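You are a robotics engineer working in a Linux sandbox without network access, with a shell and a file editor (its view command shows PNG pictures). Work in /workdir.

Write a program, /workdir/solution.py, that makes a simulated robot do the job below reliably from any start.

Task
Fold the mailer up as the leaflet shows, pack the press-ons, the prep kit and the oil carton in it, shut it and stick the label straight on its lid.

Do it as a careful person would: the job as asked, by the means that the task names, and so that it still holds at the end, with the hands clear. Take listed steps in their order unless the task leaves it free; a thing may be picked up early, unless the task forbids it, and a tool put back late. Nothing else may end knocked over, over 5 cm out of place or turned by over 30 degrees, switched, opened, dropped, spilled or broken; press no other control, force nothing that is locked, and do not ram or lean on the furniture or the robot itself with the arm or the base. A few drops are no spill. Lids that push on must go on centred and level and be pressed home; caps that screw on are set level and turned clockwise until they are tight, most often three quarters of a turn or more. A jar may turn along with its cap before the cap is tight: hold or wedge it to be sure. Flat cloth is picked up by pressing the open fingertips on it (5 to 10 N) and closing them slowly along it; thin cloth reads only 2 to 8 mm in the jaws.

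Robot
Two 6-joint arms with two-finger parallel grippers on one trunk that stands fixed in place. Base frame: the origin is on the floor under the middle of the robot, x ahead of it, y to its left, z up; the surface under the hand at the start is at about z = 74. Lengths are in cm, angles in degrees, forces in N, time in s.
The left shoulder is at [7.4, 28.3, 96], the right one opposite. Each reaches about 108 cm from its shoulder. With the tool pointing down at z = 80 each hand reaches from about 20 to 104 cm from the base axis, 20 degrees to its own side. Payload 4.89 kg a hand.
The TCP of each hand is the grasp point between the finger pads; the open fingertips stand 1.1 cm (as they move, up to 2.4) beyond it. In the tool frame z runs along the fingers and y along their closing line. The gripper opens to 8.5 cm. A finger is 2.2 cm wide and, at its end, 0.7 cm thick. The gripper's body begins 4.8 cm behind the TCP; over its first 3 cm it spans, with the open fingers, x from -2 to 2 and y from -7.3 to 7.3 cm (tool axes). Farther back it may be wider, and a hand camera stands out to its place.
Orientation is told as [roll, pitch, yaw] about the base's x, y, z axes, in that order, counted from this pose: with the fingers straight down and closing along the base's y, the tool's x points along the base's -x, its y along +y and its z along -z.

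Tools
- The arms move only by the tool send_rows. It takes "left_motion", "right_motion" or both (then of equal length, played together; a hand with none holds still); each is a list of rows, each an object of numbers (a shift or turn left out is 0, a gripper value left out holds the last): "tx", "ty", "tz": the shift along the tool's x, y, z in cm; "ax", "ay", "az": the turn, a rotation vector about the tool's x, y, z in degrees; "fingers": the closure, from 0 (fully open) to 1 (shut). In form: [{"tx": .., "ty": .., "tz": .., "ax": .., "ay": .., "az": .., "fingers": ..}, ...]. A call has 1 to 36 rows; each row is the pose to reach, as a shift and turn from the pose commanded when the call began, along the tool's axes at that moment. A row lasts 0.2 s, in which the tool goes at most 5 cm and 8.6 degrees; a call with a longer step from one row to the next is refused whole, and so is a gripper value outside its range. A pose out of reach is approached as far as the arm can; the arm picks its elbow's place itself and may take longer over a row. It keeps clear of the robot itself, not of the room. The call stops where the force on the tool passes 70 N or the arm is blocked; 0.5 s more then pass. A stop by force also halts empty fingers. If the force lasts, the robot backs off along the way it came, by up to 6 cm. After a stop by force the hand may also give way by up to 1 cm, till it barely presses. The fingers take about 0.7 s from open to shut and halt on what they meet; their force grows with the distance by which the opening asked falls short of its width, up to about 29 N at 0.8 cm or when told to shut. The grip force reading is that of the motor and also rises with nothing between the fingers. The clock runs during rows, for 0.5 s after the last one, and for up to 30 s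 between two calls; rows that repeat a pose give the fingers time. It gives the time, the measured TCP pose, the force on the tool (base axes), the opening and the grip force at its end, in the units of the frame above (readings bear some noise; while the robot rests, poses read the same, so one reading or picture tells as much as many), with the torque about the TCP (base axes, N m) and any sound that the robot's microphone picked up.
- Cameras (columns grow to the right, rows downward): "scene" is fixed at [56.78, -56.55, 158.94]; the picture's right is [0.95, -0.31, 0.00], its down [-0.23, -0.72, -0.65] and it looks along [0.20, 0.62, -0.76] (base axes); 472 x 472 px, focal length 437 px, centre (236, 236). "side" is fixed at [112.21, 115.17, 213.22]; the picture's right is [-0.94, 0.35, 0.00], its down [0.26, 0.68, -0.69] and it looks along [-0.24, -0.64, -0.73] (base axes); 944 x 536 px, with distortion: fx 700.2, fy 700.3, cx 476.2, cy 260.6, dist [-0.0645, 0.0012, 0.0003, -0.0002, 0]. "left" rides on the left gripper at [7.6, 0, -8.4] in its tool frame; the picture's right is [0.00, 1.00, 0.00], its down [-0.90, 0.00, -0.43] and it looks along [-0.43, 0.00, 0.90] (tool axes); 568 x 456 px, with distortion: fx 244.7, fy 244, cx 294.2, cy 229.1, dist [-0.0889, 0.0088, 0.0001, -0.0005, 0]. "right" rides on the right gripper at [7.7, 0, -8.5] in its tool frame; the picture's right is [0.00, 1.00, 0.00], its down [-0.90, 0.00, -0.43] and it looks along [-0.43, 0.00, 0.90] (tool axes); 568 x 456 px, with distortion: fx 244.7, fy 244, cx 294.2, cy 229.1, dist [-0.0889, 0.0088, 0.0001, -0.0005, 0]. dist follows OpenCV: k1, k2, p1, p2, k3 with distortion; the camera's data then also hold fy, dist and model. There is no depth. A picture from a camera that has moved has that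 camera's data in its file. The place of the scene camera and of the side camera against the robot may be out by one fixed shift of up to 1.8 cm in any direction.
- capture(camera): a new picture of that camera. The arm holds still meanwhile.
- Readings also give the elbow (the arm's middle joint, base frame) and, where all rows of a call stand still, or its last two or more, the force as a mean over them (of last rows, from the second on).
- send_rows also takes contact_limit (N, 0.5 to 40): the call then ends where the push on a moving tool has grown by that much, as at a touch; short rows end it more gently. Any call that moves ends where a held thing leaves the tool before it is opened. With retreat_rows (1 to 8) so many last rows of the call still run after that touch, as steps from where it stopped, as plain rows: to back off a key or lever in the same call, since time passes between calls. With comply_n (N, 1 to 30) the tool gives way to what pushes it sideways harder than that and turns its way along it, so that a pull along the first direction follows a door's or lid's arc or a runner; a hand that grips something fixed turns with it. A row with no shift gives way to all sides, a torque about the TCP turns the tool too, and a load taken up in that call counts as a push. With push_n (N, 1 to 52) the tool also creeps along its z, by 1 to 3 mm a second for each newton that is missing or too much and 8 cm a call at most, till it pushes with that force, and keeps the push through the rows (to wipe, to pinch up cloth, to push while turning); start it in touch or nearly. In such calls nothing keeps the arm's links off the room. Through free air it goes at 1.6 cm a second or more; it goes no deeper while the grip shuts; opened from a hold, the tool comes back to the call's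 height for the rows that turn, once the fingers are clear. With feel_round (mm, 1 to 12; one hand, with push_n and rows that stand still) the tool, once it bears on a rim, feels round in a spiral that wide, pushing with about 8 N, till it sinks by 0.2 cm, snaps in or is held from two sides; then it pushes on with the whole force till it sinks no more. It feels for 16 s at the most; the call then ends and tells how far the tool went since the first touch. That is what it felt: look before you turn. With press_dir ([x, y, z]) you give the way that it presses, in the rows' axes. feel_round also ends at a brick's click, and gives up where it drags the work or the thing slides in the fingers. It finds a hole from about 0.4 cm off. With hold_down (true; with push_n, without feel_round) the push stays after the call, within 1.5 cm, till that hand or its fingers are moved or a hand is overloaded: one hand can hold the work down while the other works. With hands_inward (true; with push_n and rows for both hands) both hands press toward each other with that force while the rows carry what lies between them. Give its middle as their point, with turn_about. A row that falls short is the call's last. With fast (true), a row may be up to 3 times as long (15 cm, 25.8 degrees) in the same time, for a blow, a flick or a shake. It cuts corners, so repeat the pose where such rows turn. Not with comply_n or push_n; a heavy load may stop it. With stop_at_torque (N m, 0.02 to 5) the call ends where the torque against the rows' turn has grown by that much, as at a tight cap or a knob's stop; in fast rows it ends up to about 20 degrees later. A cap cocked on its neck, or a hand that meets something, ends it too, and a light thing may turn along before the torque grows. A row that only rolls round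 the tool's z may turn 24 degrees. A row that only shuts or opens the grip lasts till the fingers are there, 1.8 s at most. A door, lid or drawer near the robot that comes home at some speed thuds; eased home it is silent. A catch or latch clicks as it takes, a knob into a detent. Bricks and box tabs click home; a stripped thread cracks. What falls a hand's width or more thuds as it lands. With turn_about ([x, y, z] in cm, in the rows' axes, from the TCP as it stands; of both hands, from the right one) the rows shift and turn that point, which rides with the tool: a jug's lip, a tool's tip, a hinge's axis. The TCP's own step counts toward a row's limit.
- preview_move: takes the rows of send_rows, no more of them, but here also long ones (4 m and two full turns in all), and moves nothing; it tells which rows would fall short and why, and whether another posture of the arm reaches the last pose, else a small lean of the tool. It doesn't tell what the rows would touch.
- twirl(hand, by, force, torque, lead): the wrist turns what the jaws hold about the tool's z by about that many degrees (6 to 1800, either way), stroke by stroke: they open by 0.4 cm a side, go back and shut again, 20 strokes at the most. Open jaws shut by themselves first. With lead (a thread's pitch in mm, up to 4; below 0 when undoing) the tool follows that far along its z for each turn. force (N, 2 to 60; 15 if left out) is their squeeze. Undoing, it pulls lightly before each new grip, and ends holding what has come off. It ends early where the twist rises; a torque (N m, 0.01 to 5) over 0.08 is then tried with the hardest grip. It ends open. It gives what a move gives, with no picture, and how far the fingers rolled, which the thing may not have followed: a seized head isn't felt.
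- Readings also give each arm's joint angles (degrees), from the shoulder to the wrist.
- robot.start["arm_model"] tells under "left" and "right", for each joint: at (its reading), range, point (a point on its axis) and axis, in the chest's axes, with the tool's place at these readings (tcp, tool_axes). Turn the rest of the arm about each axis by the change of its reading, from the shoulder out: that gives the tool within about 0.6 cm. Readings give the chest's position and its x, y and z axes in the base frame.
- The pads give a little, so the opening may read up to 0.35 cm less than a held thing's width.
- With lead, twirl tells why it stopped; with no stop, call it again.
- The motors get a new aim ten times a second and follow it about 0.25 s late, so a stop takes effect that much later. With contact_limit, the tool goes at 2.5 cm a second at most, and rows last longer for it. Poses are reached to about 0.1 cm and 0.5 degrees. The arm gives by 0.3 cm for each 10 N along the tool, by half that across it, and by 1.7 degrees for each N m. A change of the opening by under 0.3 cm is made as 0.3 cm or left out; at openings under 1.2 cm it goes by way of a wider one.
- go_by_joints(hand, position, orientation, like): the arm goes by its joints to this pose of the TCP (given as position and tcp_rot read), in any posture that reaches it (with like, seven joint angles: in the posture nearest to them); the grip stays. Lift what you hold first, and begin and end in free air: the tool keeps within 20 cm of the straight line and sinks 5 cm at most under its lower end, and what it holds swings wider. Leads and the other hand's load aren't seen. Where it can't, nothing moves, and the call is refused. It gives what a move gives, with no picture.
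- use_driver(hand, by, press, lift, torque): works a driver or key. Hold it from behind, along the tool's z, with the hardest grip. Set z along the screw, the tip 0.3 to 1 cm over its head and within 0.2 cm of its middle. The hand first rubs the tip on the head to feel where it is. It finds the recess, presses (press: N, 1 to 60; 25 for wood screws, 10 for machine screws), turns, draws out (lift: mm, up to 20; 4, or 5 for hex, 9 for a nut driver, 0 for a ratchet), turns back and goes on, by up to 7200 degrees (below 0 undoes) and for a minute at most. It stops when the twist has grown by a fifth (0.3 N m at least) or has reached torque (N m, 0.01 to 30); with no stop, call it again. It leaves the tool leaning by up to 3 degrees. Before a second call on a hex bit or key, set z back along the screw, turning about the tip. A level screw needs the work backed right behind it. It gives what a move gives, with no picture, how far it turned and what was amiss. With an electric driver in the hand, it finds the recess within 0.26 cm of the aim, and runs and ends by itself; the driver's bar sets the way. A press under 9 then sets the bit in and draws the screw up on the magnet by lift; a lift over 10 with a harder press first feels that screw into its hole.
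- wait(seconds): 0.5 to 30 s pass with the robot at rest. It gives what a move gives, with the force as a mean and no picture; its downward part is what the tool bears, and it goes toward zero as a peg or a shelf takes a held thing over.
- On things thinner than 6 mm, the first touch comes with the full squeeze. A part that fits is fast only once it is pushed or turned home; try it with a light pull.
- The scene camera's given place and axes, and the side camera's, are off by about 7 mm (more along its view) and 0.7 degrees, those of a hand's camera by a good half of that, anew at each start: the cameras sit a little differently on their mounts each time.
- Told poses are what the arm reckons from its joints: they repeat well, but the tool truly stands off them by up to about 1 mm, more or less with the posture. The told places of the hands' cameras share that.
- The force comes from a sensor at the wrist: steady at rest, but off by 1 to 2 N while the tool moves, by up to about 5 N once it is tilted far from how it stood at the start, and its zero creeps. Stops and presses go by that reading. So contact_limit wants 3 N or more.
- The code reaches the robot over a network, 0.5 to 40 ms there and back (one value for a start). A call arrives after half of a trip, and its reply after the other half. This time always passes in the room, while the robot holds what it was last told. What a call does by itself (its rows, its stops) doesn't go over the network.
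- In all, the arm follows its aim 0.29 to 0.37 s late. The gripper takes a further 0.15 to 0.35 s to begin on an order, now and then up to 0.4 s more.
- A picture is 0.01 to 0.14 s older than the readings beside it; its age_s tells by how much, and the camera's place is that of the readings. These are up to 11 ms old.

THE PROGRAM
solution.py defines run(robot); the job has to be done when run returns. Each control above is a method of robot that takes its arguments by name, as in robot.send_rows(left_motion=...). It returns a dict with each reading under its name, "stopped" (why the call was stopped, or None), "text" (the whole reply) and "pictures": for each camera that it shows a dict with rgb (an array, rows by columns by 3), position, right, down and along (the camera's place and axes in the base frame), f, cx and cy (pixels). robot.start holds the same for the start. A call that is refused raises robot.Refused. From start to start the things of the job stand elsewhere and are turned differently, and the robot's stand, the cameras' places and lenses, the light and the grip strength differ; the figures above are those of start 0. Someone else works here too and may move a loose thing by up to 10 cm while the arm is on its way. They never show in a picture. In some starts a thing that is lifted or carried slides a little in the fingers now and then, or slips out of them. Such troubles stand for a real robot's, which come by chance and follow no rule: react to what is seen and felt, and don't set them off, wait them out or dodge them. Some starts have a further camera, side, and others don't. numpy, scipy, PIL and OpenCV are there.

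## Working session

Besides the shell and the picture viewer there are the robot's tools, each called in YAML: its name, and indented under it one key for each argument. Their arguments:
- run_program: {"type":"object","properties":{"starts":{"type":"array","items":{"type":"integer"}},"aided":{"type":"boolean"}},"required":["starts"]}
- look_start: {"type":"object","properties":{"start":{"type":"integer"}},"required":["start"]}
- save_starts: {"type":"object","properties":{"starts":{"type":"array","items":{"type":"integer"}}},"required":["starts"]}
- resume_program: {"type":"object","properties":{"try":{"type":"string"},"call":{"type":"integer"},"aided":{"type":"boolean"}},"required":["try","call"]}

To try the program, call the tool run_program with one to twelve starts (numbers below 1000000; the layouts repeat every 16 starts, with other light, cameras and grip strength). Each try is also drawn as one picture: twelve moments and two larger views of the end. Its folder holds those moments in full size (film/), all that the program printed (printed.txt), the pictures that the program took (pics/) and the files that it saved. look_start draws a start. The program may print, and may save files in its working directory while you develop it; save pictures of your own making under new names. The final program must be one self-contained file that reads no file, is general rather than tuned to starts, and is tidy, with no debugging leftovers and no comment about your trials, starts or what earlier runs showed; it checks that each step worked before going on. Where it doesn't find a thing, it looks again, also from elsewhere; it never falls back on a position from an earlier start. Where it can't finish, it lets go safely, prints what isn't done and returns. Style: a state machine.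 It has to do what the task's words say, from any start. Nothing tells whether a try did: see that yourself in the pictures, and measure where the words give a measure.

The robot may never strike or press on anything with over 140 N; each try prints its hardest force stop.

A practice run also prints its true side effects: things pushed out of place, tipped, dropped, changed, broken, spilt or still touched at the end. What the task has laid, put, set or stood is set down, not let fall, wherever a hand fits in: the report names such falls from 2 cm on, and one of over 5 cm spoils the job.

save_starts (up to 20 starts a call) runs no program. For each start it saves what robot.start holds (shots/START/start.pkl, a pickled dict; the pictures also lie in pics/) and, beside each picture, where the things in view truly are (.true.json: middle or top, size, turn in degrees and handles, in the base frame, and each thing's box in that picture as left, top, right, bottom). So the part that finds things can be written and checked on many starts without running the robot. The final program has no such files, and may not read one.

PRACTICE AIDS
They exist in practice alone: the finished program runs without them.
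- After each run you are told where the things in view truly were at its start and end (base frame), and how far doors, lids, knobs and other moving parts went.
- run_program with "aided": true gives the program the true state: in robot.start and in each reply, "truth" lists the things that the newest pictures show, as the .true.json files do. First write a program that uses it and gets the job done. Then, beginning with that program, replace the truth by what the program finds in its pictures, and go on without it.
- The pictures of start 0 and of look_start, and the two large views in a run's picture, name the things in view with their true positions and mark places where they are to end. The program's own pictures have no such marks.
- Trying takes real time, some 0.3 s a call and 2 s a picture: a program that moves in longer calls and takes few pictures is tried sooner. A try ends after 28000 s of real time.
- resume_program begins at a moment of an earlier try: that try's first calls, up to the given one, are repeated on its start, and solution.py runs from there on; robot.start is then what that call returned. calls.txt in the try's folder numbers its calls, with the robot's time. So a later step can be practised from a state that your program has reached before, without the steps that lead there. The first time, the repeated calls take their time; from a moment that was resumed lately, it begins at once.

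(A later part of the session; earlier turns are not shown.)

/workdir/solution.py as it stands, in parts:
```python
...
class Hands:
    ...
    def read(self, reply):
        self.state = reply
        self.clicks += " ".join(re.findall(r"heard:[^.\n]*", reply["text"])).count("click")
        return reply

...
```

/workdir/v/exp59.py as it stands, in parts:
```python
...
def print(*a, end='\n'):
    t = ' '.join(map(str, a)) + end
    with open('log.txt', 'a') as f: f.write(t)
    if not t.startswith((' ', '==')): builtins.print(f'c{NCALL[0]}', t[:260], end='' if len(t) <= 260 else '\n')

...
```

run_program:
  starts: [408,409,410,411,412,413,414,415]

```text
start 408: the program ran to its end; ended at 946 s after 412 calls; force stops 0; side effects: none; picture: runs/078_start408/film.png
truly, at the start (base frame, cm): mailer middle [60.9, 2.5, 74.1], turned 154.0 degrees; press-ons middle [69.5, 31.9, 74.8], turned -30.0 degrees; mailer inside top [60.7, 2.1, 74.3], turned 154.0 degrees; prep kit middle [83.3, 37.7, 74.8], turned 77.0 degrees; oil carton middle [57.4, 33.2, 74.9], turned -42.0 degrees; label middle [59.1, -32.8, 81.5], turned -104.0 degrees; label feeder middle [61.8, -33.4, 77.7], turned -104.0 degrees; mailer left lid wing middle [62.3, -18.5, 74.1], turned to 0.0 degrees (shut 90.0, open 0.0); mailer left back ear middle [67.3, -10.8, 74.1], turned to 0.0 degrees (shut 90.0, open 0.0); mailer lid middle [52.9, -13.8, 74.1], turned to -0.0 degrees (shut 90.0, open 0.0); mailer right front ear middle [54.4, 15.7, 74.1], turned to -0.0 degrees (shut 90.0, open 0.0); mailer tuck flap middle [49.0, -21.5, 74.1], turned to -0.0 degrees (shut 90.0, open 0.0); mailer back wall middle [56.8, -5.8, 74.1], turned to -0.0 degrees (shut 90.0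, open 0.0); mailer left wall top middle [75.4, -4.7, 74.1], turned to 0.0 degrees (shut 90.0, open 0.0); mailer left outer wall middle [72.2, -3.1, 74.1], turned to -0.0 degrees (shut 90.0, open 0.0); mailer left inner wall middle [78.6, -6.2, 74.1], turned to 0.0 degrees (shut 90.0, open 0.0)
truly, at the end (base frame, cm): mailer middle [59.5, 13.3, 74.1], turned -95.0 degrees; press-ons middle [60.3, 16.2, 75.1], turned -5.0 degrees; mailer inside top [59.9, 13.3, 74.3], turned -95.0 degrees; prep kit middle [59.6, 9.7, 75.1], turned -5.0 degrees; oil carton middle [57.3, 12.8, 76.9], turned -94.0 degrees; label middle [59.2, 11.0, 80.6], turned -95.0 degrees; mailer left wall top middle [60.2, 22.3, 80.6], turned to 90.9 degrees (shut 90.0, open 0.0); mailer right wall top middle [58.8, 4.3, 80.6], turned to 94.1 degrees (shut 90.0, open 0.0); mailer left lid wing middle [60.3, 21.4, 78.0], turned to 91.1 degrees (shut 90.0, open 0.0); mailer left outer wall middle [60.2, 22.6, 77.4], turned to 89.6 degrees (shut 90.0, open 0.0); mailer right lid wing middle [59.0, 5.1, 78.0], turned to 90.7 degrees (shut 90.0, open 0.0); mailer left back ear middle [63.4, 22.0, 77.2], turned to 89.5 degrees (shut 90.0, open 0.0); mailer left inner wall middle [60.2, 21.9, 77.4], turned to 88.5 degrees (shut 90.0, open 0.0); mailer right outer wall middle [58.8, 4.0, 77.4], turned to 89.6 degrees (shut 90.0, open 0.0); mailer right inner wall middle [58.8, 4.7, 77.4], turned to 85.2 degrees (shut 90.0, open 0.0); mailer left front ear middle [56.9, 22.5, 77.3], turned to 89.5 degrees (shut 90.0, open 0.0)
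truly, parts that move: mailer left lid wing turns from 90 (shut) to 0 (open) degrees: 0 at the start, 0 to 156.2 on the way, 91.1 at the end; mailer left back ear turns from 90 (shut) to 0 (open) degrees: 0 at the start, -46.2 to 148.8 on the way, 89.5 at the end; mailer lid turns from 90 (shut) to 0 (open) degrees: -0 at the start, -0.2 to 91.5 on the way, 91.5 at the end; mailer right front ear turns from 90 (shut) to 0 (open) degrees: -0 at the start, -0 to 156 on the way, 89.5 at the end; mailer tuck flap turns from 90 (shut) to 0 (open) degrees: -0 at the start, -0.7 to 109.1 on the way, 88.1 at the end; mailer back wall turns from 90 (shut) to 0 (open) degrees: -0 at the start, -0.1 to 153 on the way, 90.8 at the end; mailer left wall top turns from 90 (shut) to 0 (open) degrees: 0 at the start, -0.2 to 92.8 on the way, 90.9 at the end; mailer left outer wall turns from 90 (shut) to 0 (open) degrees: -0 at the start, -0.1 to 90.5 on the way, 89.6 at the end
The mailer is folded, packed, shut and labelled.

start 409: the program ran to its end; ended at 899 s after 396 calls; force stops 0; side effects: none; picture: runs/078_start409/film.png
truly, at the start (base frame, cm): mailer middle [72.0, -7.0, 74.1], turned 33.0 degrees; press-ons middle [65.9, 33.5, 74.8], turned -52.0 degrees; mailer inside top [71.8, -6.7, 74.3], turned 33.0 degrees; prep kit middle [67.7, 44.9, 74.8], turned -33.0 degrees; oil carton middle [85.4, 34.3, 74.9], turned -14.0 degrees; label middle [70.5, -40.8, 81.5], turned -58.0 degrees; mailer left inner wall middle [55.4, -17.7, 74.1], turned to 0.0 degrees (shut 90.0, open 0.0); mailer tuck flap middle [57.6, 15.5, 74.1], turned to -0.0 degrees (shut 90.0, open 0.0); mailer left wall top middle [58.4, -15.8, 74.1], turned to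 0.0 degrees (shut 90.0, open 0.0); mailer left outer wall middle [61.4, -13.8, 74.1], turned to -0.0 degrees (shut 90.0, open 0.0); mailer left back ear middle [57.4, -5.7, 74.1], turned to 0.0 degrees (shut 90.0, open 0.0); mailer left front ear middle [67.1, -20.9, 74.1], turned to -0.0 degrees (shut 90.0, open 0.0); mailer lid middle [62.3, 8.2, 74.1], turned to -0.0 degrees (shut 90.0, open 0.0); mailer right lid wing middle [71.2, 14.0, 74.1], turned to 0.0 degrees (shut 90.0, open 0.0); mailer left lid wing middle [53.3, 2.6, 74.1], turned to 0.0 degrees (shut 90.0, open 0.0); mailer back wall middle [67.1, 0.7, 74.1], turned to -0.0 degrees (shut 90.0, open 0.0)
truly, at the end (base frame, cm): mailer middle [64.5, 0.4, 74.1], turned -94.0 degrees; press-ons middle [65.3, 3.3, 75.1], turned -4.0 degrees; mailer inside top [64.9, 0.4, 74.3], turned -94.0 degrees; prep kit middle [64.5, -3.0, 75.1], turned -4.0 degrees; oil carton middle [62.3, 0.0, 76.9], turned -94.0 degrees; label middle [64.3, -1.8, 80.6], turned -95.0 degrees; mailer left wall top middle [65.2, 9.4, 80.7], turned to 86.3 degrees (shut 90.0, open 0.0); mailer right wall top middle [63.8, -8.6, 80.6], turned to 94.0 degrees (shut 90.0, open 0.0); mailer left lid wing middle [65.2, 8.6, 78.0], turned to 90.0 degrees (shut 90.0, open 0.0); mailer right lid wing middle [64.0, -7.7, 78.0], turned to 90.8 degrees (shut 90.0, open 0.0); mailer right back ear middle [67.0, -8.8, 77.2], turned to 89.5 degrees (shut 90.0, open 0.0); mailer left outer wall middle [65.2, 9.7, 77.4], turned to 89.6 degrees (shut 90.0, open 0.0); mailer right outer wall middle [63.8, -8.9, 77.4], turned to 89.6 degrees (shut 90.0, open 0.0); mailer left inner wall middle [65.2, 9.0, 77.5], turned to 93.1 degrees (shut 90.0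, open 0.0); mailer left back ear middle [68.4, 9.2, 77.2], turned to 89.5 degrees (shut 90.0, open 0.0); mailer right inner wall middle [63.8, -8.2, 77.4], turned to 85.4 degrees (shut 90.0, open 0.0)
truly, parts that move: mailer left inner wall turns from 90 (shut) to 0 (open) degrees: 0 at the start, -0.2 to 120.8 on the way, 93.1 at the end; mailer tuck flap turns from 90 (shut) to 0 (open) degrees: -0 at the start, -0.9 to 105.8 on the way, 88.1 at the end; mailer left wall top turns from 90 (shut) to 0 (open) degrees: 0 at the start, 0 to 88.1 on the way, 86.3 at the end; mailer left outer wall turns from 90 (shut) to 0 (open) degrees: -0 at the start, -0.1 to 90.4 on the way, 89.6 at the end; mailer left back ear turns from 90 (shut) to 0 (open) degrees: 0 at the start, -44.6 to 144.9 on the way, 89.5 at the end; mailer left front ear turns from 90 (shut) to 0 (open) degrees: -0 at the start, -0 to 155.3 on the way, 89.5 at the end; mailer lid turns from 90 (shut) to 0 (open) degrees: -0 at the start, -0.4 to 91.5 on the way, 91.5 at the end; mailer right lid wing turns from 90 (shut) to 0 (open) degrees: 0 at the start, 0 to 155.6 on the way, 90.8 at the end
The mailer is folded, packed, shut and labelled.

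start 410: the program ran to its end; ended at 883 s after 389 calls; force stops 0; side effects: none; picture: runs/078_start410/film.png
truly, at the start (base frame, cm): mailer middle [59.6, -0.5, 74.1], turned -119.0 degrees; press-ons middle [60.0, 28.0, 74.8], turned 90.0 degrees; mailer inside top [60.0, -0.7, 74.3], turned -119.0 degrees; prep kit middle [80.7, 12.6, 74.8], turned 159.0 degrees; oil carton middle [76.0, 28.2, 74.9], turned -121.0 degrees; label middle [54.9, -35.3, 81.5], turned -103.0 degrees; mailer left front ear middle [57.2, 14.0, 74.1], turned to -0.0 degrees (shut 90.0, open 0.0); mailer left inner wall middle [69.0, 16.8, 74.1], turned to 0.0 degrees (shut 90.0, open 0.0); mailer right back ear middle [62.0, -15.0, 74.1], turned to 0.0 degrees (shut 90.0, open 0.0); mailer left wall top middle [67.3, 13.7, 74.1], turned to 0.0 degrees (shut 90.0, open 0.0); label feeder middle [57.6, -35.9, 77.7], turned -103.0 degrees; mailer left outer wall middle [65.6, 10.5, 74.1], turned to -0.0 degrees (shut 90.0, open 0.0); mailer right wall top middle [51.9, -14.7, 74.1], turned to 0.0 degrees (shut 90.0, open 0.0); mailer right inner wall middle [50.2, -17.8, 74.1], turned to 0.0 degrees (shut 90.0, open 0.0); mailer right outer wall middle [53.6, -11.6, 74.1], turned to -0.0 degrees (shut 90.0, open 0.0); mailer right lid wing middle [70.5, -18.5, 74.1], turned to 0.0 degrees (shut 90.0, open 0.0)
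truly, at the end (base frame, cm): mailer middle [59.8, 9.5, 74.1], turned -91.0 degrees; press-ons middle [60.4, 12.4, 75.1], turned 179.0 degrees; mailer inside top [60.2, 9.5, 74.3], turned -91.0 degrees; prep kit middle [60.1, 6.0, 75.1], turned 180.0 degrees; oil carton middle [57.7, 8.9, 76.9], turned 90.0 degrees; label middle [59.8, 7.3, 80.6], turned -90.0 degrees; mailer right wall top middle [59.7, 0.5, 80.6], turned to 94.3 degrees (shut 90.0, open 0.0); mailer left wall top middle [59.9, 18.5, 80.6], turned to 92.0 degrees (shut 90.0, open 0.0); mailer right lid wing middle [59.8, 1.3, 78.0], turned to 90.2 degrees (shut 90.0, open 0.0); mailer left lid wing middle [60.0, 17.7, 78.0], turned to 89.8 degrees (shut 90.0, open 0.0); mailer right back ear middle [62.9, 0.5, 77.2], turned to 89.5 degrees (shut 90.0, open 0.0); mailer right outer wall middle [59.7, 0.2, 77.4], turned to 89.6 degrees (shut 90.0, open 0.0); mailer left outer wall middle [59.9, 18.9, 77.4], turned to 89.6 degrees (shut 90.0, open 0.0); mailer left back ear middle [63.1, 18.5, 77.2], turned to 89.5 degrees (shut 90.0, open 0.0); mailer right inner wall middle [59.7, 0.9, 77.4], turned to 85.0 degrees (shut 90.0, open 0.0); mailer left inner wall middle [59.9, 18.1, 77.4], turned to 87.4 degrees (shut 90.0, open 0.0)
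truly, parts that move: mailer left front ear turns from 90 (shut) to 0 (open) degrees: -0 at the start, -0 to 154 on the way, 89.5 at the end; mailer left inner wall turns from 90 (shut) to 0 (open) degrees: 0 at the start, -0.1 to 121.6 on the way, 87.4 at the end; mailer right back ear turns from 90 (shut) to 0 (open) degrees: 0 at the start, -44.5 to 156 on the way, 89.5 at the end; mailer left wall top turns from 90 (shut) to 0 (open) degrees: 0 at the start, 0 to 92.7 on the way, 92 at the end; mailer left outer wall turns from 90 (shut) to 0 (open) degrees: -0 at the start, -0.1 to 90.5 on the way, 89.6 at the end; mailer right wall top turns from 90 (shut) to 0 (open) degrees: 0 at the start, -0.9 to 98.7 on the way, 94.3 at the end; mailer right inner wall turns from 90 (shut) to 0 (open) degrees: 0 at the start, 0 to 108.2 on the way, 85 at the end; mailer right outer wall turns from 90 (shut) to 0 (open) degrees: -0 at the start, -0 to 90.3 on the way, 89.6 at the end
The mailer is folded, packed, shut and labelled.

start 411: the program ran to its end; ended at 915 s after 394 calls; force stops 0; side effects: none; picture: runs/078_start411/film.png
truly, at the start (base frame, cm): mailer middle [63.0, -16.0, 74.1], turned -95.0 degrees; press-ons middle [60.3, 22.9, 74.8], turned -98.0 degrees; mailer inside top [63.4, -16.0, 74.3], turned -95.0 degrees; prep kit middle [78.2, 12.0, 74.8], turned 17.0 degrees; oil carton middle [88.3, 16.9, 74.9], turned 100.0 degrees; label middle [81.8, -44.0, 81.5], turned -125.0 degrees; mailer right wall top middle [61.6, -32.1, 74.1], turned to 0.0 degrees (shut 90.0, open 0.0); mailer right outer wall middle [61.9, -28.6, 74.1], turned to -0.0 degrees (shut 90.0, open 0.0); mailer right front ear middle [53.0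, -26.8, 74.1], turned to -0.0 degrees (shut 90.0, open 0.0); mailer right inner wall middle [61.3, -35.6, 74.1], turned to 0.0 degrees (shut 90.0, open 0.0); mailer right back ear middle [71.0, -28.4, 74.1], turned to 0.0 degrees (shut 90.0, open 0.0); mailer front wall middle [53.9, -15.2, 74.1], turned to 0.0 degrees (shut 90.0, open 0.0); mailer back wall middle [72.1, -16.8, 74.1], turned to -0.0 degrees (shut 90.0, open 0.0); mailer right lid wing middle [80.2, -28.1, 74.1], turned to 0.0 degrees (shut 90.0, open 0.0); mailer left front ear middle [55.0, -3.7, 74.1], turned to -0.0 degrees (shut 90.0, open 0.0); mailer lid middle [81.0, -17.5, 74.1], turned to -0.0 degrees (shut 90.0, open 0.0)
truly, at the end (base frame, cm): mailer middle [67.1, -0.4, 74.1], turned -95.0 degrees; press-ons middle [68.0, 2.3, 75.1], turned 175.0 degrees; mailer inside top [67.5, -0.4, 74.3], turned -95.0 degrees; prep kit middle [67.2, -4.0, 75.1], turned -5.0 degrees; oil carton middle [65.2, -0.8, 76.9], turned 85.0 degrees; label middle [67.1, -2.7, 80.6], turned -95.0 degrees; mailer left wall top middle [67.9, 8.6, 80.7], turned to 89.4 degrees (shut 90.0, open 0.0); mailer right wall top middle [66.4, -9.4, 80.6], turned to 94.3 degrees (shut 90.0, open 0.0); mailer left lid wing middle [67.9, 7.7, 78.0], turned to 91.4 degrees (shut 90.0, open 0.0); mailer left outer wall middle [67.9, 8.9, 77.4], turned to 89.6 degrees (shut 90.0, open 0.0); mailer right lid wing middle [66.6, -8.6, 78.0], turned to 90.3 degrees (shut 90.0, open 0.0); mailer right back ear middle [69.6, -9.6, 77.2], turned to 89.5 degrees (shut 90.0, open 0.0); mailer left back ear middle [71.1, 8.3, 77.2], turned to 89.5 degrees (shut 90.0, open 0.0); mailer left inner wall middle [67.8, 8.2, 77.5], turned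 to 90.0 degrees (shut 90.0, open 0.0); mailer right outer wall middle [66.4, -9.7, 77.4], turned to 89.6 degrees (shut 90.0, open 0.0); mailer right inner wall middle [66.4, -9.0, 77.4], turned to 85.1 degrees (shut 90.0, open 0.0)
truly, parts that move: mailer right wall top turns from 90 (shut) to 0 (open) degrees: 0 at the start, -0.9 to 98.9 on the way, 94.3 at the end; mailer right outer wall turns from 90 (shut) to 0 (open) degrees: -0 at the start, -0 to 90.1 on the way, 89.6 at the end; mailer right front ear turns from 90 (shut) to 0 (open) degrees: -0 at the start, -0 to 155.8 on the way, 89.5 at the end; mailer right inner wall turns from 90 (shut) to 0 (open) degrees: 0 at the start, 0 to 109.2 on the way, 85.1 at the end; mailer right back ear turns from 90 (shut) to 0 (open) degrees: 0 at the start, -37.9 to 153.8 on the way, 89.5 at the end; mailer front wall turns from 90 (shut) to 0 (open) degrees: 0 at the start, 0 to 126.7 on the way, 89.4 at the end; mailer back wall turns from 90 (shut) to 0 (open) degrees: -0 at the start, -0 to 151 on the way, 90.8 at the end; mailer right lid wing turns from 90 (shut) to 0 (open) degrees: 0 at the start, 0 to 154.5 on the way, 90.3 at the end
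The mailer is folded, packed, shut and labelled.

start 412: the program ran to its end; ended at 1141 s after 487 calls; force stops 0; side effects: none; picture: runs/078_start412/film.png
truly, at the start (base frame, cm): mailer middle [56.6, -0.6, 74.1], turned 93.0 degrees; press-ons middle [44.9, 26.6, 74.8], turned 107.0 degrees; mailer inside top [56.2, -0.6, 74.3], turned 93.0 degrees; prep kit middle [53.8, 28.6, 74.8], turned -80.0 degrees; oil carton middle [73.5, 29.0, 74.9], turned 88.0 degrees; label middle [63.2, -35.2, 81.5], turned -125.0 degrees; mailer left outer wall middle [57.2, -13.2, 74.1], turned to -0.0 degrees (shut 90.0, open 0.0); mailer left wall top middle [57.4, -16.8, 74.1], turned to 0.0 degrees (shut 90.0, open 0.0); mailer left back ear middle [48.2, -12.7, 74.1], turned to 0.0 degrees (shut 90.0, open 0.0); mailer left inner wall middle [57.5, -20.3, 74.1], turned to 0.0 degrees (shut 90.0, open 0.0); mailer left front ear middle [66.2, -11.8, 74.1], turned to -0.0 degrees (shut 90.0, open 0.0); mailer back wall middle [47.5, -1.0, 74.1], turned to -0.0 degrees (shut 90.0, open 0.0); mailer front wall middle [65.7, -0.2, 74.1], turned to 0.0 degrees (shut 90.0, open 0.0); mailer left lid wing middle [38.9, -12.1, 74.1], turned to 0.0 degrees (shut 90.0, open 0.0); mailer lid middle [38.5, -1.5, 74.1], turned to -0.0 degrees (shut 90.0, open 0.0); mailer right inner wall middle [55.7, 19.1, 74.1], turned to 0.0 degrees (shut 90.0, open 0.0)
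truly, at the end (base frame, cm): mailer middle [60.4, 11.8, 74.1], turned -90.0 degrees; press-ons middle [61.1, 14.8, 75.1], turned -180.0 degrees; mailer inside top [60.8, 11.8, 74.3], turned -90.0 degrees; prep kit middle [61.0, 8.3, 75.1], turned 0.0 degrees; oil carton middle [58.4, 11.1, 76.9], turned -90.0 degrees; label middle [60.5, 9.5, 80.6], turned -90.0 degrees; mailer right wall top middle [60.5, 2.8, 80.6], turned to 94.4 degrees (shut 90.0, open 0.0); mailer left wall top middle [60.4, 20.9, 80.6], turned to 90.5 degrees (shut 90.0, open 0.0); mailer right lid wing middle [60.6, 3.7, 78.0], turned to 90.8 degrees (shut 90.0, open 0.0); mailer left lid wing middle [60.5, 20.1, 78.0], turned to 89.3 degrees (shut 90.0, open 0.0); mailer right outer wall middle [60.5, 2.5, 77.4], turned to 89.6 degrees (shut 90.0, open 0.0); mailer right back ear middle [63.7, 2.8, 77.2], turned to 89.5 degrees (shut 90.0, open 0.0); mailer left back ear middle [63.6, 20.9, 77.2], turned to 89.5 degrees (shut 90.0, open 0.0); mailer left outer wall middle [60.4, 21.2, 77.4], turned to 89.6 degrees (shut 90.0, open 0.0); mailer right inner wall middle [60.5, 3.2, 77.4], turned to 85.0 degrees (shut 90.0, open 0.0); mailer left inner wall middle [60.4, 20.5, 77.4], turned to 88.9 degrees (shut 90.0, open 0.0)
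truly, parts that move: mailer left outer wall turns from 90 (shut) to 0 (open) degrees: -0 at the start, -0 to 90.5 on the way, 89.6 at the end; mailer left wall top turns from 90 (shut) to 0 (open) degrees: 0 at the start, -0.5 to 91.7 on the way, 90.5 at the end; mailer left back ear turns from 90 (shut) to 0 (open) degrees: 0 at the start, -45.7 to 149.7 on the way, 89.5 at the end; mailer left inner wall turns from 90 (shut) to 0 (open) degrees: 0 at the start, 0 to 122.3 on the way, 88.9 at the end; mailer left front ear turns from 90 (shut) to 0 (open) degrees: -0 at the start, -0 to 155.5 on the way, 89.5 at the end; mailer back wall turns from 90 (shut) to 0 (open) degrees: -0 at the start, -0.1 to 152.9 on the way, 90.8 at the end; mailer front wall turns from 90 (shut) to 0 (open) degrees: 0 at the start, 0 to 128.2 on the way, 89.4 at the end; mailer left lid wing turns from 90 (shut) to 0 (open) degrees: 0 at the start, 0 to 153.4 on the way, 89.3 at the end
pack: the press-ons caught on something on the way down
The mailer is folded, packed, shut and labelled.

start 413: the program ran to its end; ended at 959 s after 402 calls; force stops 0; side effects: none; picture: runs/078_start413/film.png
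truly, at the start (base frame, cm): mailer middle [72.3, 17.9, 74.1], turned 147.0 degrees; press-ons middle [64.6, 54.6, 74.8], turned 12.0 degrees; mailer inside top [72.1, 17.6, 74.3], turned 147.0 degrees; prep kit middle [79.4, 43.6, 74.8], turned -81.0 degrees; oil carton middle [96.0, 39.3, 74.9], turned -62.0 degrees; label middle [83.9, -24.7, 81.5], turned -64.0 degrees; mailer tuck flap middle [57.7, -4.5, 74.1], turned to -0.0 degrees (shut 90.0, open 0.0); mailer left lid wing middle [71.3, -3.1, 74.1], turned to 0.0 degrees (shut 90.0, open 0.0); mailer lid middle [62.4, 2.7, 74.1], turned to -0.0 degrees (shut 90.0, open 0.0); mailer left back ear middle [77.1, 4.0, 74.1], turned to 0.0 degrees (shut 90.0, open 0.0); mailer back wall middle [67.3, 10.2, 74.1], turned to -0.0 degrees (shut 90.0, open 0.0); mailer right lid wing middle [53.5, 8.4, 74.1], turned to 0.0 degrees (shut 90.0, open 0.0); label feeder middle [86.4, -23.5, 77.7], turned -64.0 degrees; mailer right inner wall middle [55.7, 28.6, 74.1], turned to -0.0 degrees (shut 90.0, open 0.0); mailer right front ear middle [67.4, 31.8, 74.1], turned to -0.0 degrees (shut 90.0, open 0.0); mailer right back ear middle [57.6, 16.7, 74.1], turned to 0.0 degrees (shut 90.0, open 0.0)
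truly, at the end (base frame, cm): mailer middle [66.7, 9.0, 74.1], turned -90.0 degrees; press-ons middle [67.4, 12.1, 75.1], turned 0.0 degrees; mailer inside top [67.1, 9.0, 74.3], turned -90.0 degrees; prep kit middle [67.0, 5.5, 75.1], turned 0.0 degrees; oil carton middle [64.5, 8.2, 76.9], turned 89.0 degrees; label middle [66.7, 6.8, 80.6], turned -91.0 degrees; mailer right wall top middle [66.6, 0.0, 80.6], turned to 94.1 degrees (shut 90.0, open 0.0); mailer left wall top middle [66.7, 18.0, 80.6], turned to 90.6 degrees (shut 90.0, open 0.0); mailer right lid wing middle [66.7, 0.8, 78.0], turned to 90.6 degrees (shut 90.0, open 0.0); mailer left lid wing middle [66.8, 17.2, 78.0], turned to 90.9 degrees (shut 90.0, open 0.0); mailer right outer wall middle [66.6, -0.3, 77.4], turned to 89.6 degrees (shut 90.0, open 0.0); mailer right back ear middle [69.8, 0.0, 77.2], turned to 89.5 degrees (shut 90.0, open 0.0); mailer left outer wall middle [66.7, 18.4, 77.4], turned to 89.6 degrees (shut 90.0, open 0.0); mailer left back ear middle [70.0, 18.0, 77.2], turned to 89.5 degrees (shut 90.0, open 0.0); mailer right inner wall middle [66.6, 0.4, 77.4], turned to 85.2 degrees (shut 90.0, open 0.0); mailer left inner wall middle [66.7, 17.7, 77.4], turned to 88.8 degrees (shut 90.0, open 0.0)
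truly, parts that move: mailer tuck flap turns from 90 (shut) to 0 (open) degrees: -0 at the start, -0.9 to 108.8 on the way, 88.1 at the end; mailer left lid wing turns from 90 (shut) to 0 (open) degrees: 0 at the start, 0 to 155.7 on the way, 90.9 at the end; mailer lid turns from 90 (shut) to 0 (open) degrees: -0 at the start, -0.7 to 91.5 on the way, 91.5 at the end; mailer left back ear turns from 90 (shut) to 0 (open) degrees: 0 at the start, -44.3 to 145.7 on the way, 89.5 at the end; mailer back wall turns from 90 (shut) to 0 (open) degrees: -0 at the start, -0.1 to 152.8 on the way, 90.8 at the end; mailer right lid wing turns from 90 (shut) to 0 (open) degrees: 0 at the start, 0 to 155.1 on the way, 90.6 at the end; mailer right inner wall turns from 90 (shut) to 0 (open) degrees: -0 at the start, -0 to 105.8 on the way, 85.2 at the end; mailer right front ear turns from 90 (shut) to 0 (open) degrees: -0 at the start, -0 to 156.2 on the way, 89.5 at the end
The mailer is folded, packed, shut and labelled.

start 414: the program ran to its end; ended at 1109 s after 475 calls; force stops 0; side effects: none; picture: runs/078_start414/film.png
truly, at the start (base frame, cm): mailer middle [71.0, -3.0, 74.1], turned 106.0 degrees; press-ons middle [47.7, 40.2, 74.8], turned -155.0 degrees; mailer inside top [70.7, -3.1, 74.3], turned 106.0 degrees; prep kit middle [51.3, 18.4, 74.8], turned -69.0 degrees; oil carton middle [67.3, 31.0, 74.9], turned 162.0 degrees; label middle [59.5, -28.1, 81.5], turned -111.0 degrees; mailer lid middle [53.6, -7.9, 74.1], turned to -0.0 degrees (shut 90.0, open 0.0); mailer left lid wing middle [56.4, -18.1, 74.1], turned to 0.0 degrees (shut 90.0, open 0.0); mailer tuck flap middle [45.3, -10.2, 74.1], turned to -0.0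 degrees (shut 90.0, open 0.0); mailer back wall middle [62.2, -5.4, 74.1], turned to -0.0 degrees (shut 90.0, open 0.0); mailer left back ear middle [65.5, -16.6, 74.1], turned to 0.0 degrees (shut 90.0, open 0.0); mailer right lid wing middle [50.7, 2.3, 74.1], turned to 0.0 degrees (shut 90.0, open 0.0); label feeder middle [62.1, -29.1, 77.7], turned -111.0 degrees; mailer right back ear middle [59.2, 5.8, 74.1], turned to 0.0 degrees (shut 90.0, open 0.0); mailer left outer wall middle [74.5, -15.1, 74.1], turned to -0.0 degrees (shut 90.0, open 0.0); mailer left wall top middle [75.4, -18.5, 74.1], turned to 0.0 degrees (shut 90.0, open 0.0)
truly, at the end (base frame, cm): mailer middle [60.4, 18.1, 74.1], turned -89.0 degrees; press-ons middle [61.1, 21.0, 75.1], turned -179.0 degrees; mailer inside top [60.8, 18.1, 74.3], turned -89.0 degrees; prep kit middle [60.7, 14.5, 75.1], turned 1.0 degrees; oil carton middle [58.2, 17.3, 76.9], turned 91.0 degrees; label middle [60.5, 15.7, 80.6], turned -89.0 degrees; mailer left wall top middle [60.3, 27.2, 80.7], turned to 90.2 degrees (shut 90.0, open 0.0); mailer right wall top middle [60.6, 9.1, 80.6], turned to 94.2 degrees (shut 90.0, open 0.0); mailer left lid wing middle [60.4, 26.4, 78.0], turned to 89.7 degrees (shut 90.0, open 0.0); mailer right lid wing middle [60.7, 10.0, 78.0], turned to 92.6 degrees (shut 90.0, open 0.0); mailer left back ear middle [63.5, 27.2, 77.2], turned to 89.5 degrees (shut 90.0, open 0.0); mailer left outer wall middle [60.3, 27.5, 77.4], turned to 89.6 degrees (shut 90.0, open 0.0); mailer right outer wall middle [60.6, 8.8, 77.4], turned to 89.6 degrees (shut 90.0, open 0.0); mailer right back ear middle [63.8, 9.2, 77.2], turned to 89.5 degrees (shut 90.0, open 0.0); mailer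 left inner wall middle [60.3, 26.8, 77.4], turned to 89.1 degrees (shut 90.0, open 0.0); mailer right inner wall middle [60.6, 9.5, 77.4], turned to 85.1 degrees (shut 90.0, open 0.0)
truly, parts that move: mailer lid turns from 90 (shut) to 0 (open) degrees: -0 at the start, -0.3 to 91.5 on the way, 91.5 at the end; mailer left lid wing turns from 90 (shut) to 0 (open) degrees: 0 at the start, 0 to 153.6 on the way, 89.7 at the end; mailer tuck flap turns from 90 (shut) to 0 (open) degrees: -0 at the start, -1.3 to 105.5 on the way, 88.1 at the end; mailer back wall turns from 90 (shut) to 0 (open) degrees: -0 at the start, -0.1 to 153.7 on the way, 90.8 at the end; mailer left back ear turns from 90 (shut) to 0 (open) degrees: 0 at the start, -47.5 to 148.8 on the way, 89.5 at the end; mailer right lid wing turns from 90 (shut) to 0 (open) degrees: 0 at the start, 0 to 158.3 on the way, 92.6 at the end; mailer right back ear turns from 90 (shut) to 0 (open) degrees: 0 at the start, -33.4 to 157.1 on the way, 89.5 at the end; mailer left outer wall turns from 90 (shut) to 0 (open) degrees: -0 at the start, -0 to 90.5 on the way, 89.6 at the end
pack: stopped in row 11 (left hand): the held thing left the tool; the commanded pose is now the measured one
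The mailer is folded, packed, shut and labelled.

start 415: the program ran to its end; ended at 986 s after 423 calls; force stops 0; side effects: none; picture: runs/078_start415/film.png
truly, at the start (base frame, cm): mailer middle [69.1, -3.9, 74.1], turned 125.0 degrees; press-ons middle [71.4, 23.9, 74.8], turned -50.0 degrees; mailer inside top [68.8, -4.2, 74.3], turned 125.0 degrees; prep kit middle [58.3, 31.8, 74.8], turned 8.0 degrees; oil carton middle [88.5, 9.0, 74.9], turned -97.0 degrees; label middle [68.4, -40.2, 81.5], turned -115.0 degrees; label feeder middle [70.9, -41.4, 77.7], turned -115.0 degrees; mailer left lid wing middle [60.3, -23.1, 74.1], turned to 0.0 degrees (shut 90.0, open 0.0); mailer left back ear middle [68.4, -18.6, 74.1], turned to 0.0 degrees (shut 90.0, open 0.0); mailer left inner wall middle [80.4, -20.1, 74.1], turned to 0.0 degrees (shut 90.0, open 0.0); mailer left wall top middle [78.4, -17.2, 74.1], turned to 0.0 degrees (shut 90.0, open 0.0); mailer left outer wall middle [76.4, -14.3, 74.1], turned to -0.0 degrees (shut 90.0, open 0.0); mailer lid middle [54.3, -14.3, 74.1], turned to -0.0 degrees (shut 90.0, open 0.0); mailer back wall middle [61.6, -9.2, 74.1], turned to -0.0 degrees (shut 90.0, open 0.0); mailer tuck flap middle [47.2, -19.3, 74.1], turned to -0.0 degrees (shut 90.0, open 0.0); mailer left front ear middle [83.2, -8.3, 74.1], turned to -0.0 degrees (shut 90.0, open 0.0)
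truly, at the end (base frame, cm): mailer middle [66.7, 5.4, 74.1], turned -91.0 degrees; press-ons middle [67.4, 8.3, 75.1], turned -1.0 degrees; prep kit middle [66.9, 1.8, 75.1], turned -1.0 degrees; label middle [66.5, 3.1, 80.6], turned -91.0 degrees; mailer right wall top middle [66.6, -3.6, 80.6], turned to 93.3 degrees (shut 90.0, open 0.0); mailer left wall top middle [66.8, 14.4, 80.6], turned to 92.2 degrees (shut 90.0, open 0.0); mailer right lid wing middle [66.7, -2.7, 78.0], turned to 92.6 degrees (shut 90.0, open 0.0); mailer left lid wing middle [66.9, 13.6, 78.0], turned to 90.9 degrees (shut 90.0, open 0.0); mailer right back ear middle [69.8, -3.6, 77.2], turned to 89.5 degrees (shut 90.0, open 0.0); mailer right outer wall middle [66.6, -3.9, 77.4], turned to 89.6 degrees (shut 90.0, open 0.0); mailer left outer wall middle [66.8, 14.8, 77.4], turned to 89.6 degrees (shut 90.0, open 0.0); mailer left back ear middle [70.0, 14.4, 77.2], turned to 89.5 degrees (shut 90.0, open 0.0); mailer right inner wall middle [66.6, -3.2, 77.4], turned to 86.0 degrees (shut 90.0, open 0.0); mailer left inner wall middle [66.8, 14.0, 77.4], turned to 87.2 degrees (shut 90.0, open 0.0); mailer lid middle [66.7, 5.4, 80.4], turned to 91.5 degrees (shut 90.0, open 0.0); mailer back wall middle [72.5, 5.3, 77.4], turned to 90.8 degrees (shut 90.0, open 0.0)
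truly, parts that move: mailer left lid wing turns from 90 (shut) to 0 (open) degrees: 0 at the start, 0 to 155.9 on the way, 90.9 at the end; mailer left back ear turns from 90 (shut) to 0 (open) degrees: 0 at the start, -45.4 to 148.5 on the way, 89.5 at the end; mailer left inner wall turns from 90 (shut) to 0 (open) degrees: 0 at the start, 0 to 121 on the way, 87.2 at the end; mailer left wall top turns from 90 (shut) to 0 (open) degrees: 0 at the start, -0.3 to 93.9 on the way, 92.2 at the end; mailer left outer wall turns from 90 (shut) to 0 (open) degrees: -0 at the start, -0.1 to 90.5 on the way, 89.6 at the end; mailer lid turns from 90 (shut) to 0 (open) degrees: -0 at the start, -1 to 91.5 on the way, 91.5 at the end; mailer back wall turns from 90 (shut) to 0 (open) degrees: -0 at the start, -0 to 153.1 on the way, 90.8 at the end; mailer tuck flap turns from 90 (shut) to 0 (open) degrees: -0 at the start, -0.5 to 110.5 on the way, 88.1 at the end
The mailer is folded, packed, shut and labelled.
```

```bash
cd /workdir && cmp solution.py v/final_d.py && echo same; cat dev/packed.py; echo ----; cat dev/ends.py; ls; wc solution.py
```

```text
same
"""Montage of the view into the packed mailer (last look before the wings) and of the end, for each start of a run."""
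import sys,glob,cv2,numpy as np
ims=[]
for d in sorted(sum((glob.glob(f'/workdir/runs/{r}_start*') for r in sys.argv[1:]),[])):
    fs=sorted(glob.glob(d+'/pics/*left.png'),key=lambda p:int(p.split('/')[-1].split('_')[0]))
    for f in (fs[-6],fs[-1]):
        im=cv2.imread(f)[50:250,220:440].copy(); cv2.putText(im,d.split('start')[-1],(4,18),0,0.6,(0,255,255),2); ims.append(im)
ims+=[ims[0]*0]*(-len(ims)%8)
cv2.imwrite('/workdir/v/m.png',np.vstack([np.hstack(ims[k:k+8]) for k in range(0,len(ims),8)]))
----
import sys,glob,cv2,numpy as np
ims=[]
for d in sorted(glob.glob(f'/workdir/runs/{sys.argv[1]}_start*')):
    f=sorted(glob.glob(d+'/pics/*left.png'),key=lambda p:int(p.split('/')[-1].split('_')[0]))[-1]
    im=cv2.imread(f)[20:260,170:450]; im=cv2.resize(im,None,fx=1.15,fy=1.15)
    cv2.putText(im,d.split('start')[-1],(4,18),0,0.6,(0,255,255),2); ims.append(im)
ims+=[ims[0]*0]*(-len(ims)%4)
cv2.imwrite('/workdir/v/m.png',np.vstack([np.hstack(ims[k:k+4]) for k in range(0,len(ims),4)]))
__pycache__
dev
pics
runs
shots
solution.py
src
src_old
start0
v
 1929 11198 89610 solution.py
```

```bash
cd /workdir && ls runs | tail -20; ls runs/077_start406; ls runs/077_start406/pics | sort -n | tail -30; python dev/packed.py 077 078
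```

```text
075_start326
075_start327
076_start322
076_start327
077_start400
077_start401
077_start402
077_start403
077_start404
077_start405
077_start406
077_start407
078_start408
078_start409
078_start410
078_start411
078_start412
078_start413
078_start414
078_start415
calls.txt
film
film.png
pics
printed.txt
solution.py
326_right.json
326_right.png
328_left.json
328_left.png
343_left.json
343_left.png
344_right.json
344_right.png
360_left.json
360_left.png
361_right.json
361_right.png
376_left.json
376_left.png
377_right.json
377_right.png
400_right.json
400_right.png
403_left.json
403_left.png
404_right.json
404_right.png
406_right.json
406_right.png
414_left.json
414_left.png
443_left.json
443_left.png
444_right.json
444_right.png
```

View /workdir/v/m.png

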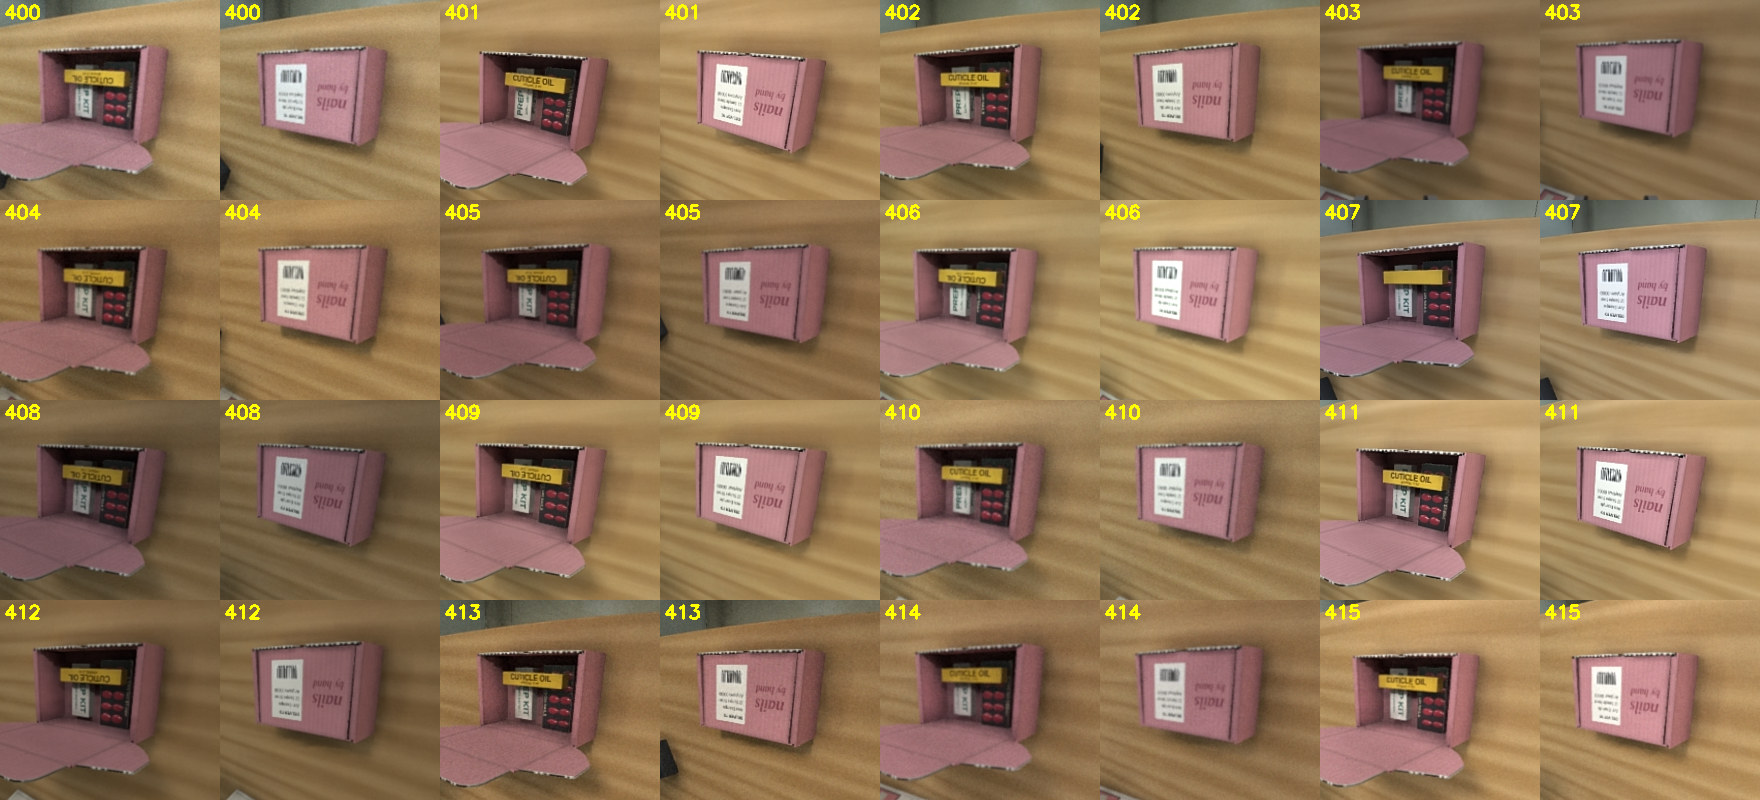

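```bash
cd /workdir && python -m pyflakes solution.py 2>&1 | head; python -c "import ast;ast.parse(open('solution.py').read());print('parses')"; grep -n -i -E "open\(|imread|imwrite|pickle|truth|np\.save|np\.load|debug|trial|start [0-9]|TODO" solution.py | head -20; echo ---; for d in runs/077_start* runs/078_start*; do cmp -s $d/solution.py solution.py || echo "DIFF $d"; echo "== $d: $(tr '\n' '|' < $d/printed.txt | cut -c1-400)"; done
```

```text
python3.13: No module named pyflakes
parses
473:        def misses(trial):
474:            parts = [((view.project(blends @ np.vstack(shape(trial, view.place()[0]))) - found) * normals).sum(1)
---
== runs/077_start400: The mailer is folded, packed, shut and labelled.|
== runs/077_start401: The mailer is folded, packed, shut and labelled.|
== runs/077_start402: pack: the fingers missed the prep kit|The mailer is folded, packed, shut and labelled.|
== runs/077_start403: The mailer is folded, packed, shut and labelled.|
== runs/077_start404: The mailer is folded, packed, shut and labelled.|
== runs/077_start405: The mailer is folded, packed, shut and labelled.|
== runs/077_start406: make room: stopped in row 6 (left hand): the held thing left the tool; the commanded pose is now the measured one|The mailer is folded, packed, shut and labelled.|
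== runs/077_start407: make room: stopped in row 22 (left hand): the held thing left the tool; the commanded pose is now the measured one|The mailer is folded, packed, shut and labelled.|
== runs/078_start408: The mailer is folded, packed, shut and labelled.|
== runs/078_start409: The mailer is folded, packed, shut and labelled.|
== runs/078_start410: The mailer is folded, packed, shut and labelled.|
== runs/078_start411: The mailer is folded, packed, shut and labelled.|
== runs/078_start412: pack: the press-ons caught on something on the way down|The mailer is folded, packed, shut and labelled.|
== runs/078_start413: The mailer is folded, packed, shut and labelled.|
== runs/078_start414: pack: stopped in row 11 (left hand): the held thing left the tool; the commanded pose is now the measured one|The mailer is folded, packed, shut and labelled.|
== runs/078_start415: The mailer is folded, packed, shut and labelled.|
```

```bash
cd /workdir && python - <<'E'
import ast,re
s=open('solution.py').read()
t=ast.parse(s)
names=[]
for n in ast.walk(t):
    if isinstance(n,(ast.FunctionDef,ast.ClassDef)): names.append(n.name)
for n in t.body:
    if isinstance(n,ast.Assign):
        for x in n.targets:
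            for y in ast.walk(x):
                if isinstance(y,ast.Name): names.append(y.id)
for k in sorted(set(names)):
    if len(re.findall(r'\b'+k+r'\b',s))<2: print('unused',k)
E
sed -n 1,30p solution.py; echo ...; tail -90 solution.py
```

```text
unused run
"""Fold a mailer box, pack it, shut it and label it, with two arms and their cameras."""
import collections
import itertools
import re

import numpy as np
import cv2
from scipy.spatial.distance import cdist
from scipy.spatial.transform import Rotation

# ---------------------------------------------------------------- geometry

TABLE = 74.0
OPEN = 8.53
SIDE = {"left": 1, "right": -1}
OTHER = {"left": "right", "right": "left"}
X, Y, Z = np.eye(3)
DOWN = np.diag([-1.0, 1.0, -1.0])


def vec(*values):
    return np.array(values, float)


def unit(v):
    return np.asarray(v, float) / np.linalg.norm(v)


def sin(a):
    return np.sin(np.radians(a))
...
            self.bring(self.bench, 4.0, needed=OVER_LID)
        hold_box(H, self.box)
        if self.folds["tuck"] < 30:
            bend_tuck(H, self.box, self.folds["lid"], self.folds["tuck"])
            self.note_box(self.box, lid=0, tuck=46)
        tuck_in(H, self.box, self.folds["lid"], self.folds["tuck"])
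        self.note_box(self.box, lid=90, tuck=90)
        H.lift("right", 1)
        H.withdraw("right", 8)
        self.look("lid", "tuck", also=[self.view("right")])
        if self.folds["lid"] < 82:
            raise Failure("the lid doesn't stay shut")
        return "take label"

    def take_label(self):
        H = self.hands
        if H.load["right"] is not None:
            return "stick label"
        for _ in range(4):
            expected = self.label
            H.travel("right", over_label(expected), 15)
            self.seek_label([self.view("right")])
            if apart(self.label, expected) < 1.5 and askew(self.label, expected) < 10:
                peel_label(H, self.label)
                return "stick label"
        raise Failure("the label isn't seen at the same place twice")

    def stick(self):
        H = self.hands
        for again, eye in enumerate([(0, 9, 23), (-2, 11, 22)]):
            if again:
                self.look()
            H.travel("right", laying(self.box, LABEL_SLOPE, lift=4), 15)
            H.travel("left", self.box.pose(Pose(eye, axes(leaning(15, 180), -X), 3.0)), 20)
            views = [self.view("left")]
            found, held = find_mailer(views, self.box, self.folds, [], 0.45), find_held_label(views, H.pose("right"))
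            if held is not None and found and apart(found[0], self.box) < 0.8 and askew(found[0], self.box) < 2.5:
                break
        if held is None:
            H.load["right"] = None
            raise Failure("the label isn't in the fingers")
        H.travel("left", dabbing(self.box, 2.8).moved(self.box.R @ vec(-12, 0, 8)), 14)
        stick_label(H, self.box, held)
        return "check"

    def check(self):
        label = find_stuck_label(self.look("lid"), self.box, LID_TOP)
        if label is None:
            raise Failure("the label isn't to be seen on the lid")
        if askew(label, self.box, 180) > 5:
            print(f"The label is askew by {askew(label, self.box, 180):.0f} degrees.")
        return "done"


# each state's method, the creases to look at again when it has failed, and the state to go on with then
STATES = {
    "survey": (Job.survey, None, "survey"),
    "make room": (Job.make_room, [], "make room"),
    "turn blank": (Job.turn_blank, [], "make room"),
    "front wall": (Job.front_wall, ["front"], "front wall"),
    "back wall": (Job.back_wall, ["front", "back", "lid"], "back wall"),
    "ears": (Job.ears, ["front", "back", *EARS["left"], *EARS["right"]], "ears"),
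    "left side": (Job.left_side, ["front", "back", *SIDE_WALL["left"]], "left side"),
    "right side": (Job.right_side, SIDE_WALL["right"], "right side"),
    "pack": (Job.pack, ["lid"], "pack"),
    "wings": (Job.wings, ["lid", "left wing", "right wing"], "wings"),
    "shut": (Job.shut, ["lid", "tuck"], "shut"),
    "take label": (Job.take_label, [], "take label"),
    "stick label": (Job.stick, [], "take label"),
    "check": (Job.check, None, "check"),
}


def run(robot):
    job, state, unsure, failures = Job(robot), "survey", None, collections.Counter()
    while state != "done":
        step, creases, again = STATES[state]
        try:
            if unsure is not None:
                job.look(*unsure)
            state, unsure = step(job), None
        except (Failure, ValueError, cv2.error) as failure:
            print(f"{state}: {failure}")
            failures[state] += 1
            job.let_go(for_good=failures[state] >= ATTEMPTS)
            if failures[state] >= ATTEMPTS:
                print("Not done:", ", ".join(list(STATES)[list(STATES).index(state):]))
                return
            state, unsure = again, creases
    print("The mailer is folded, packed, shut and labelled.")
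```

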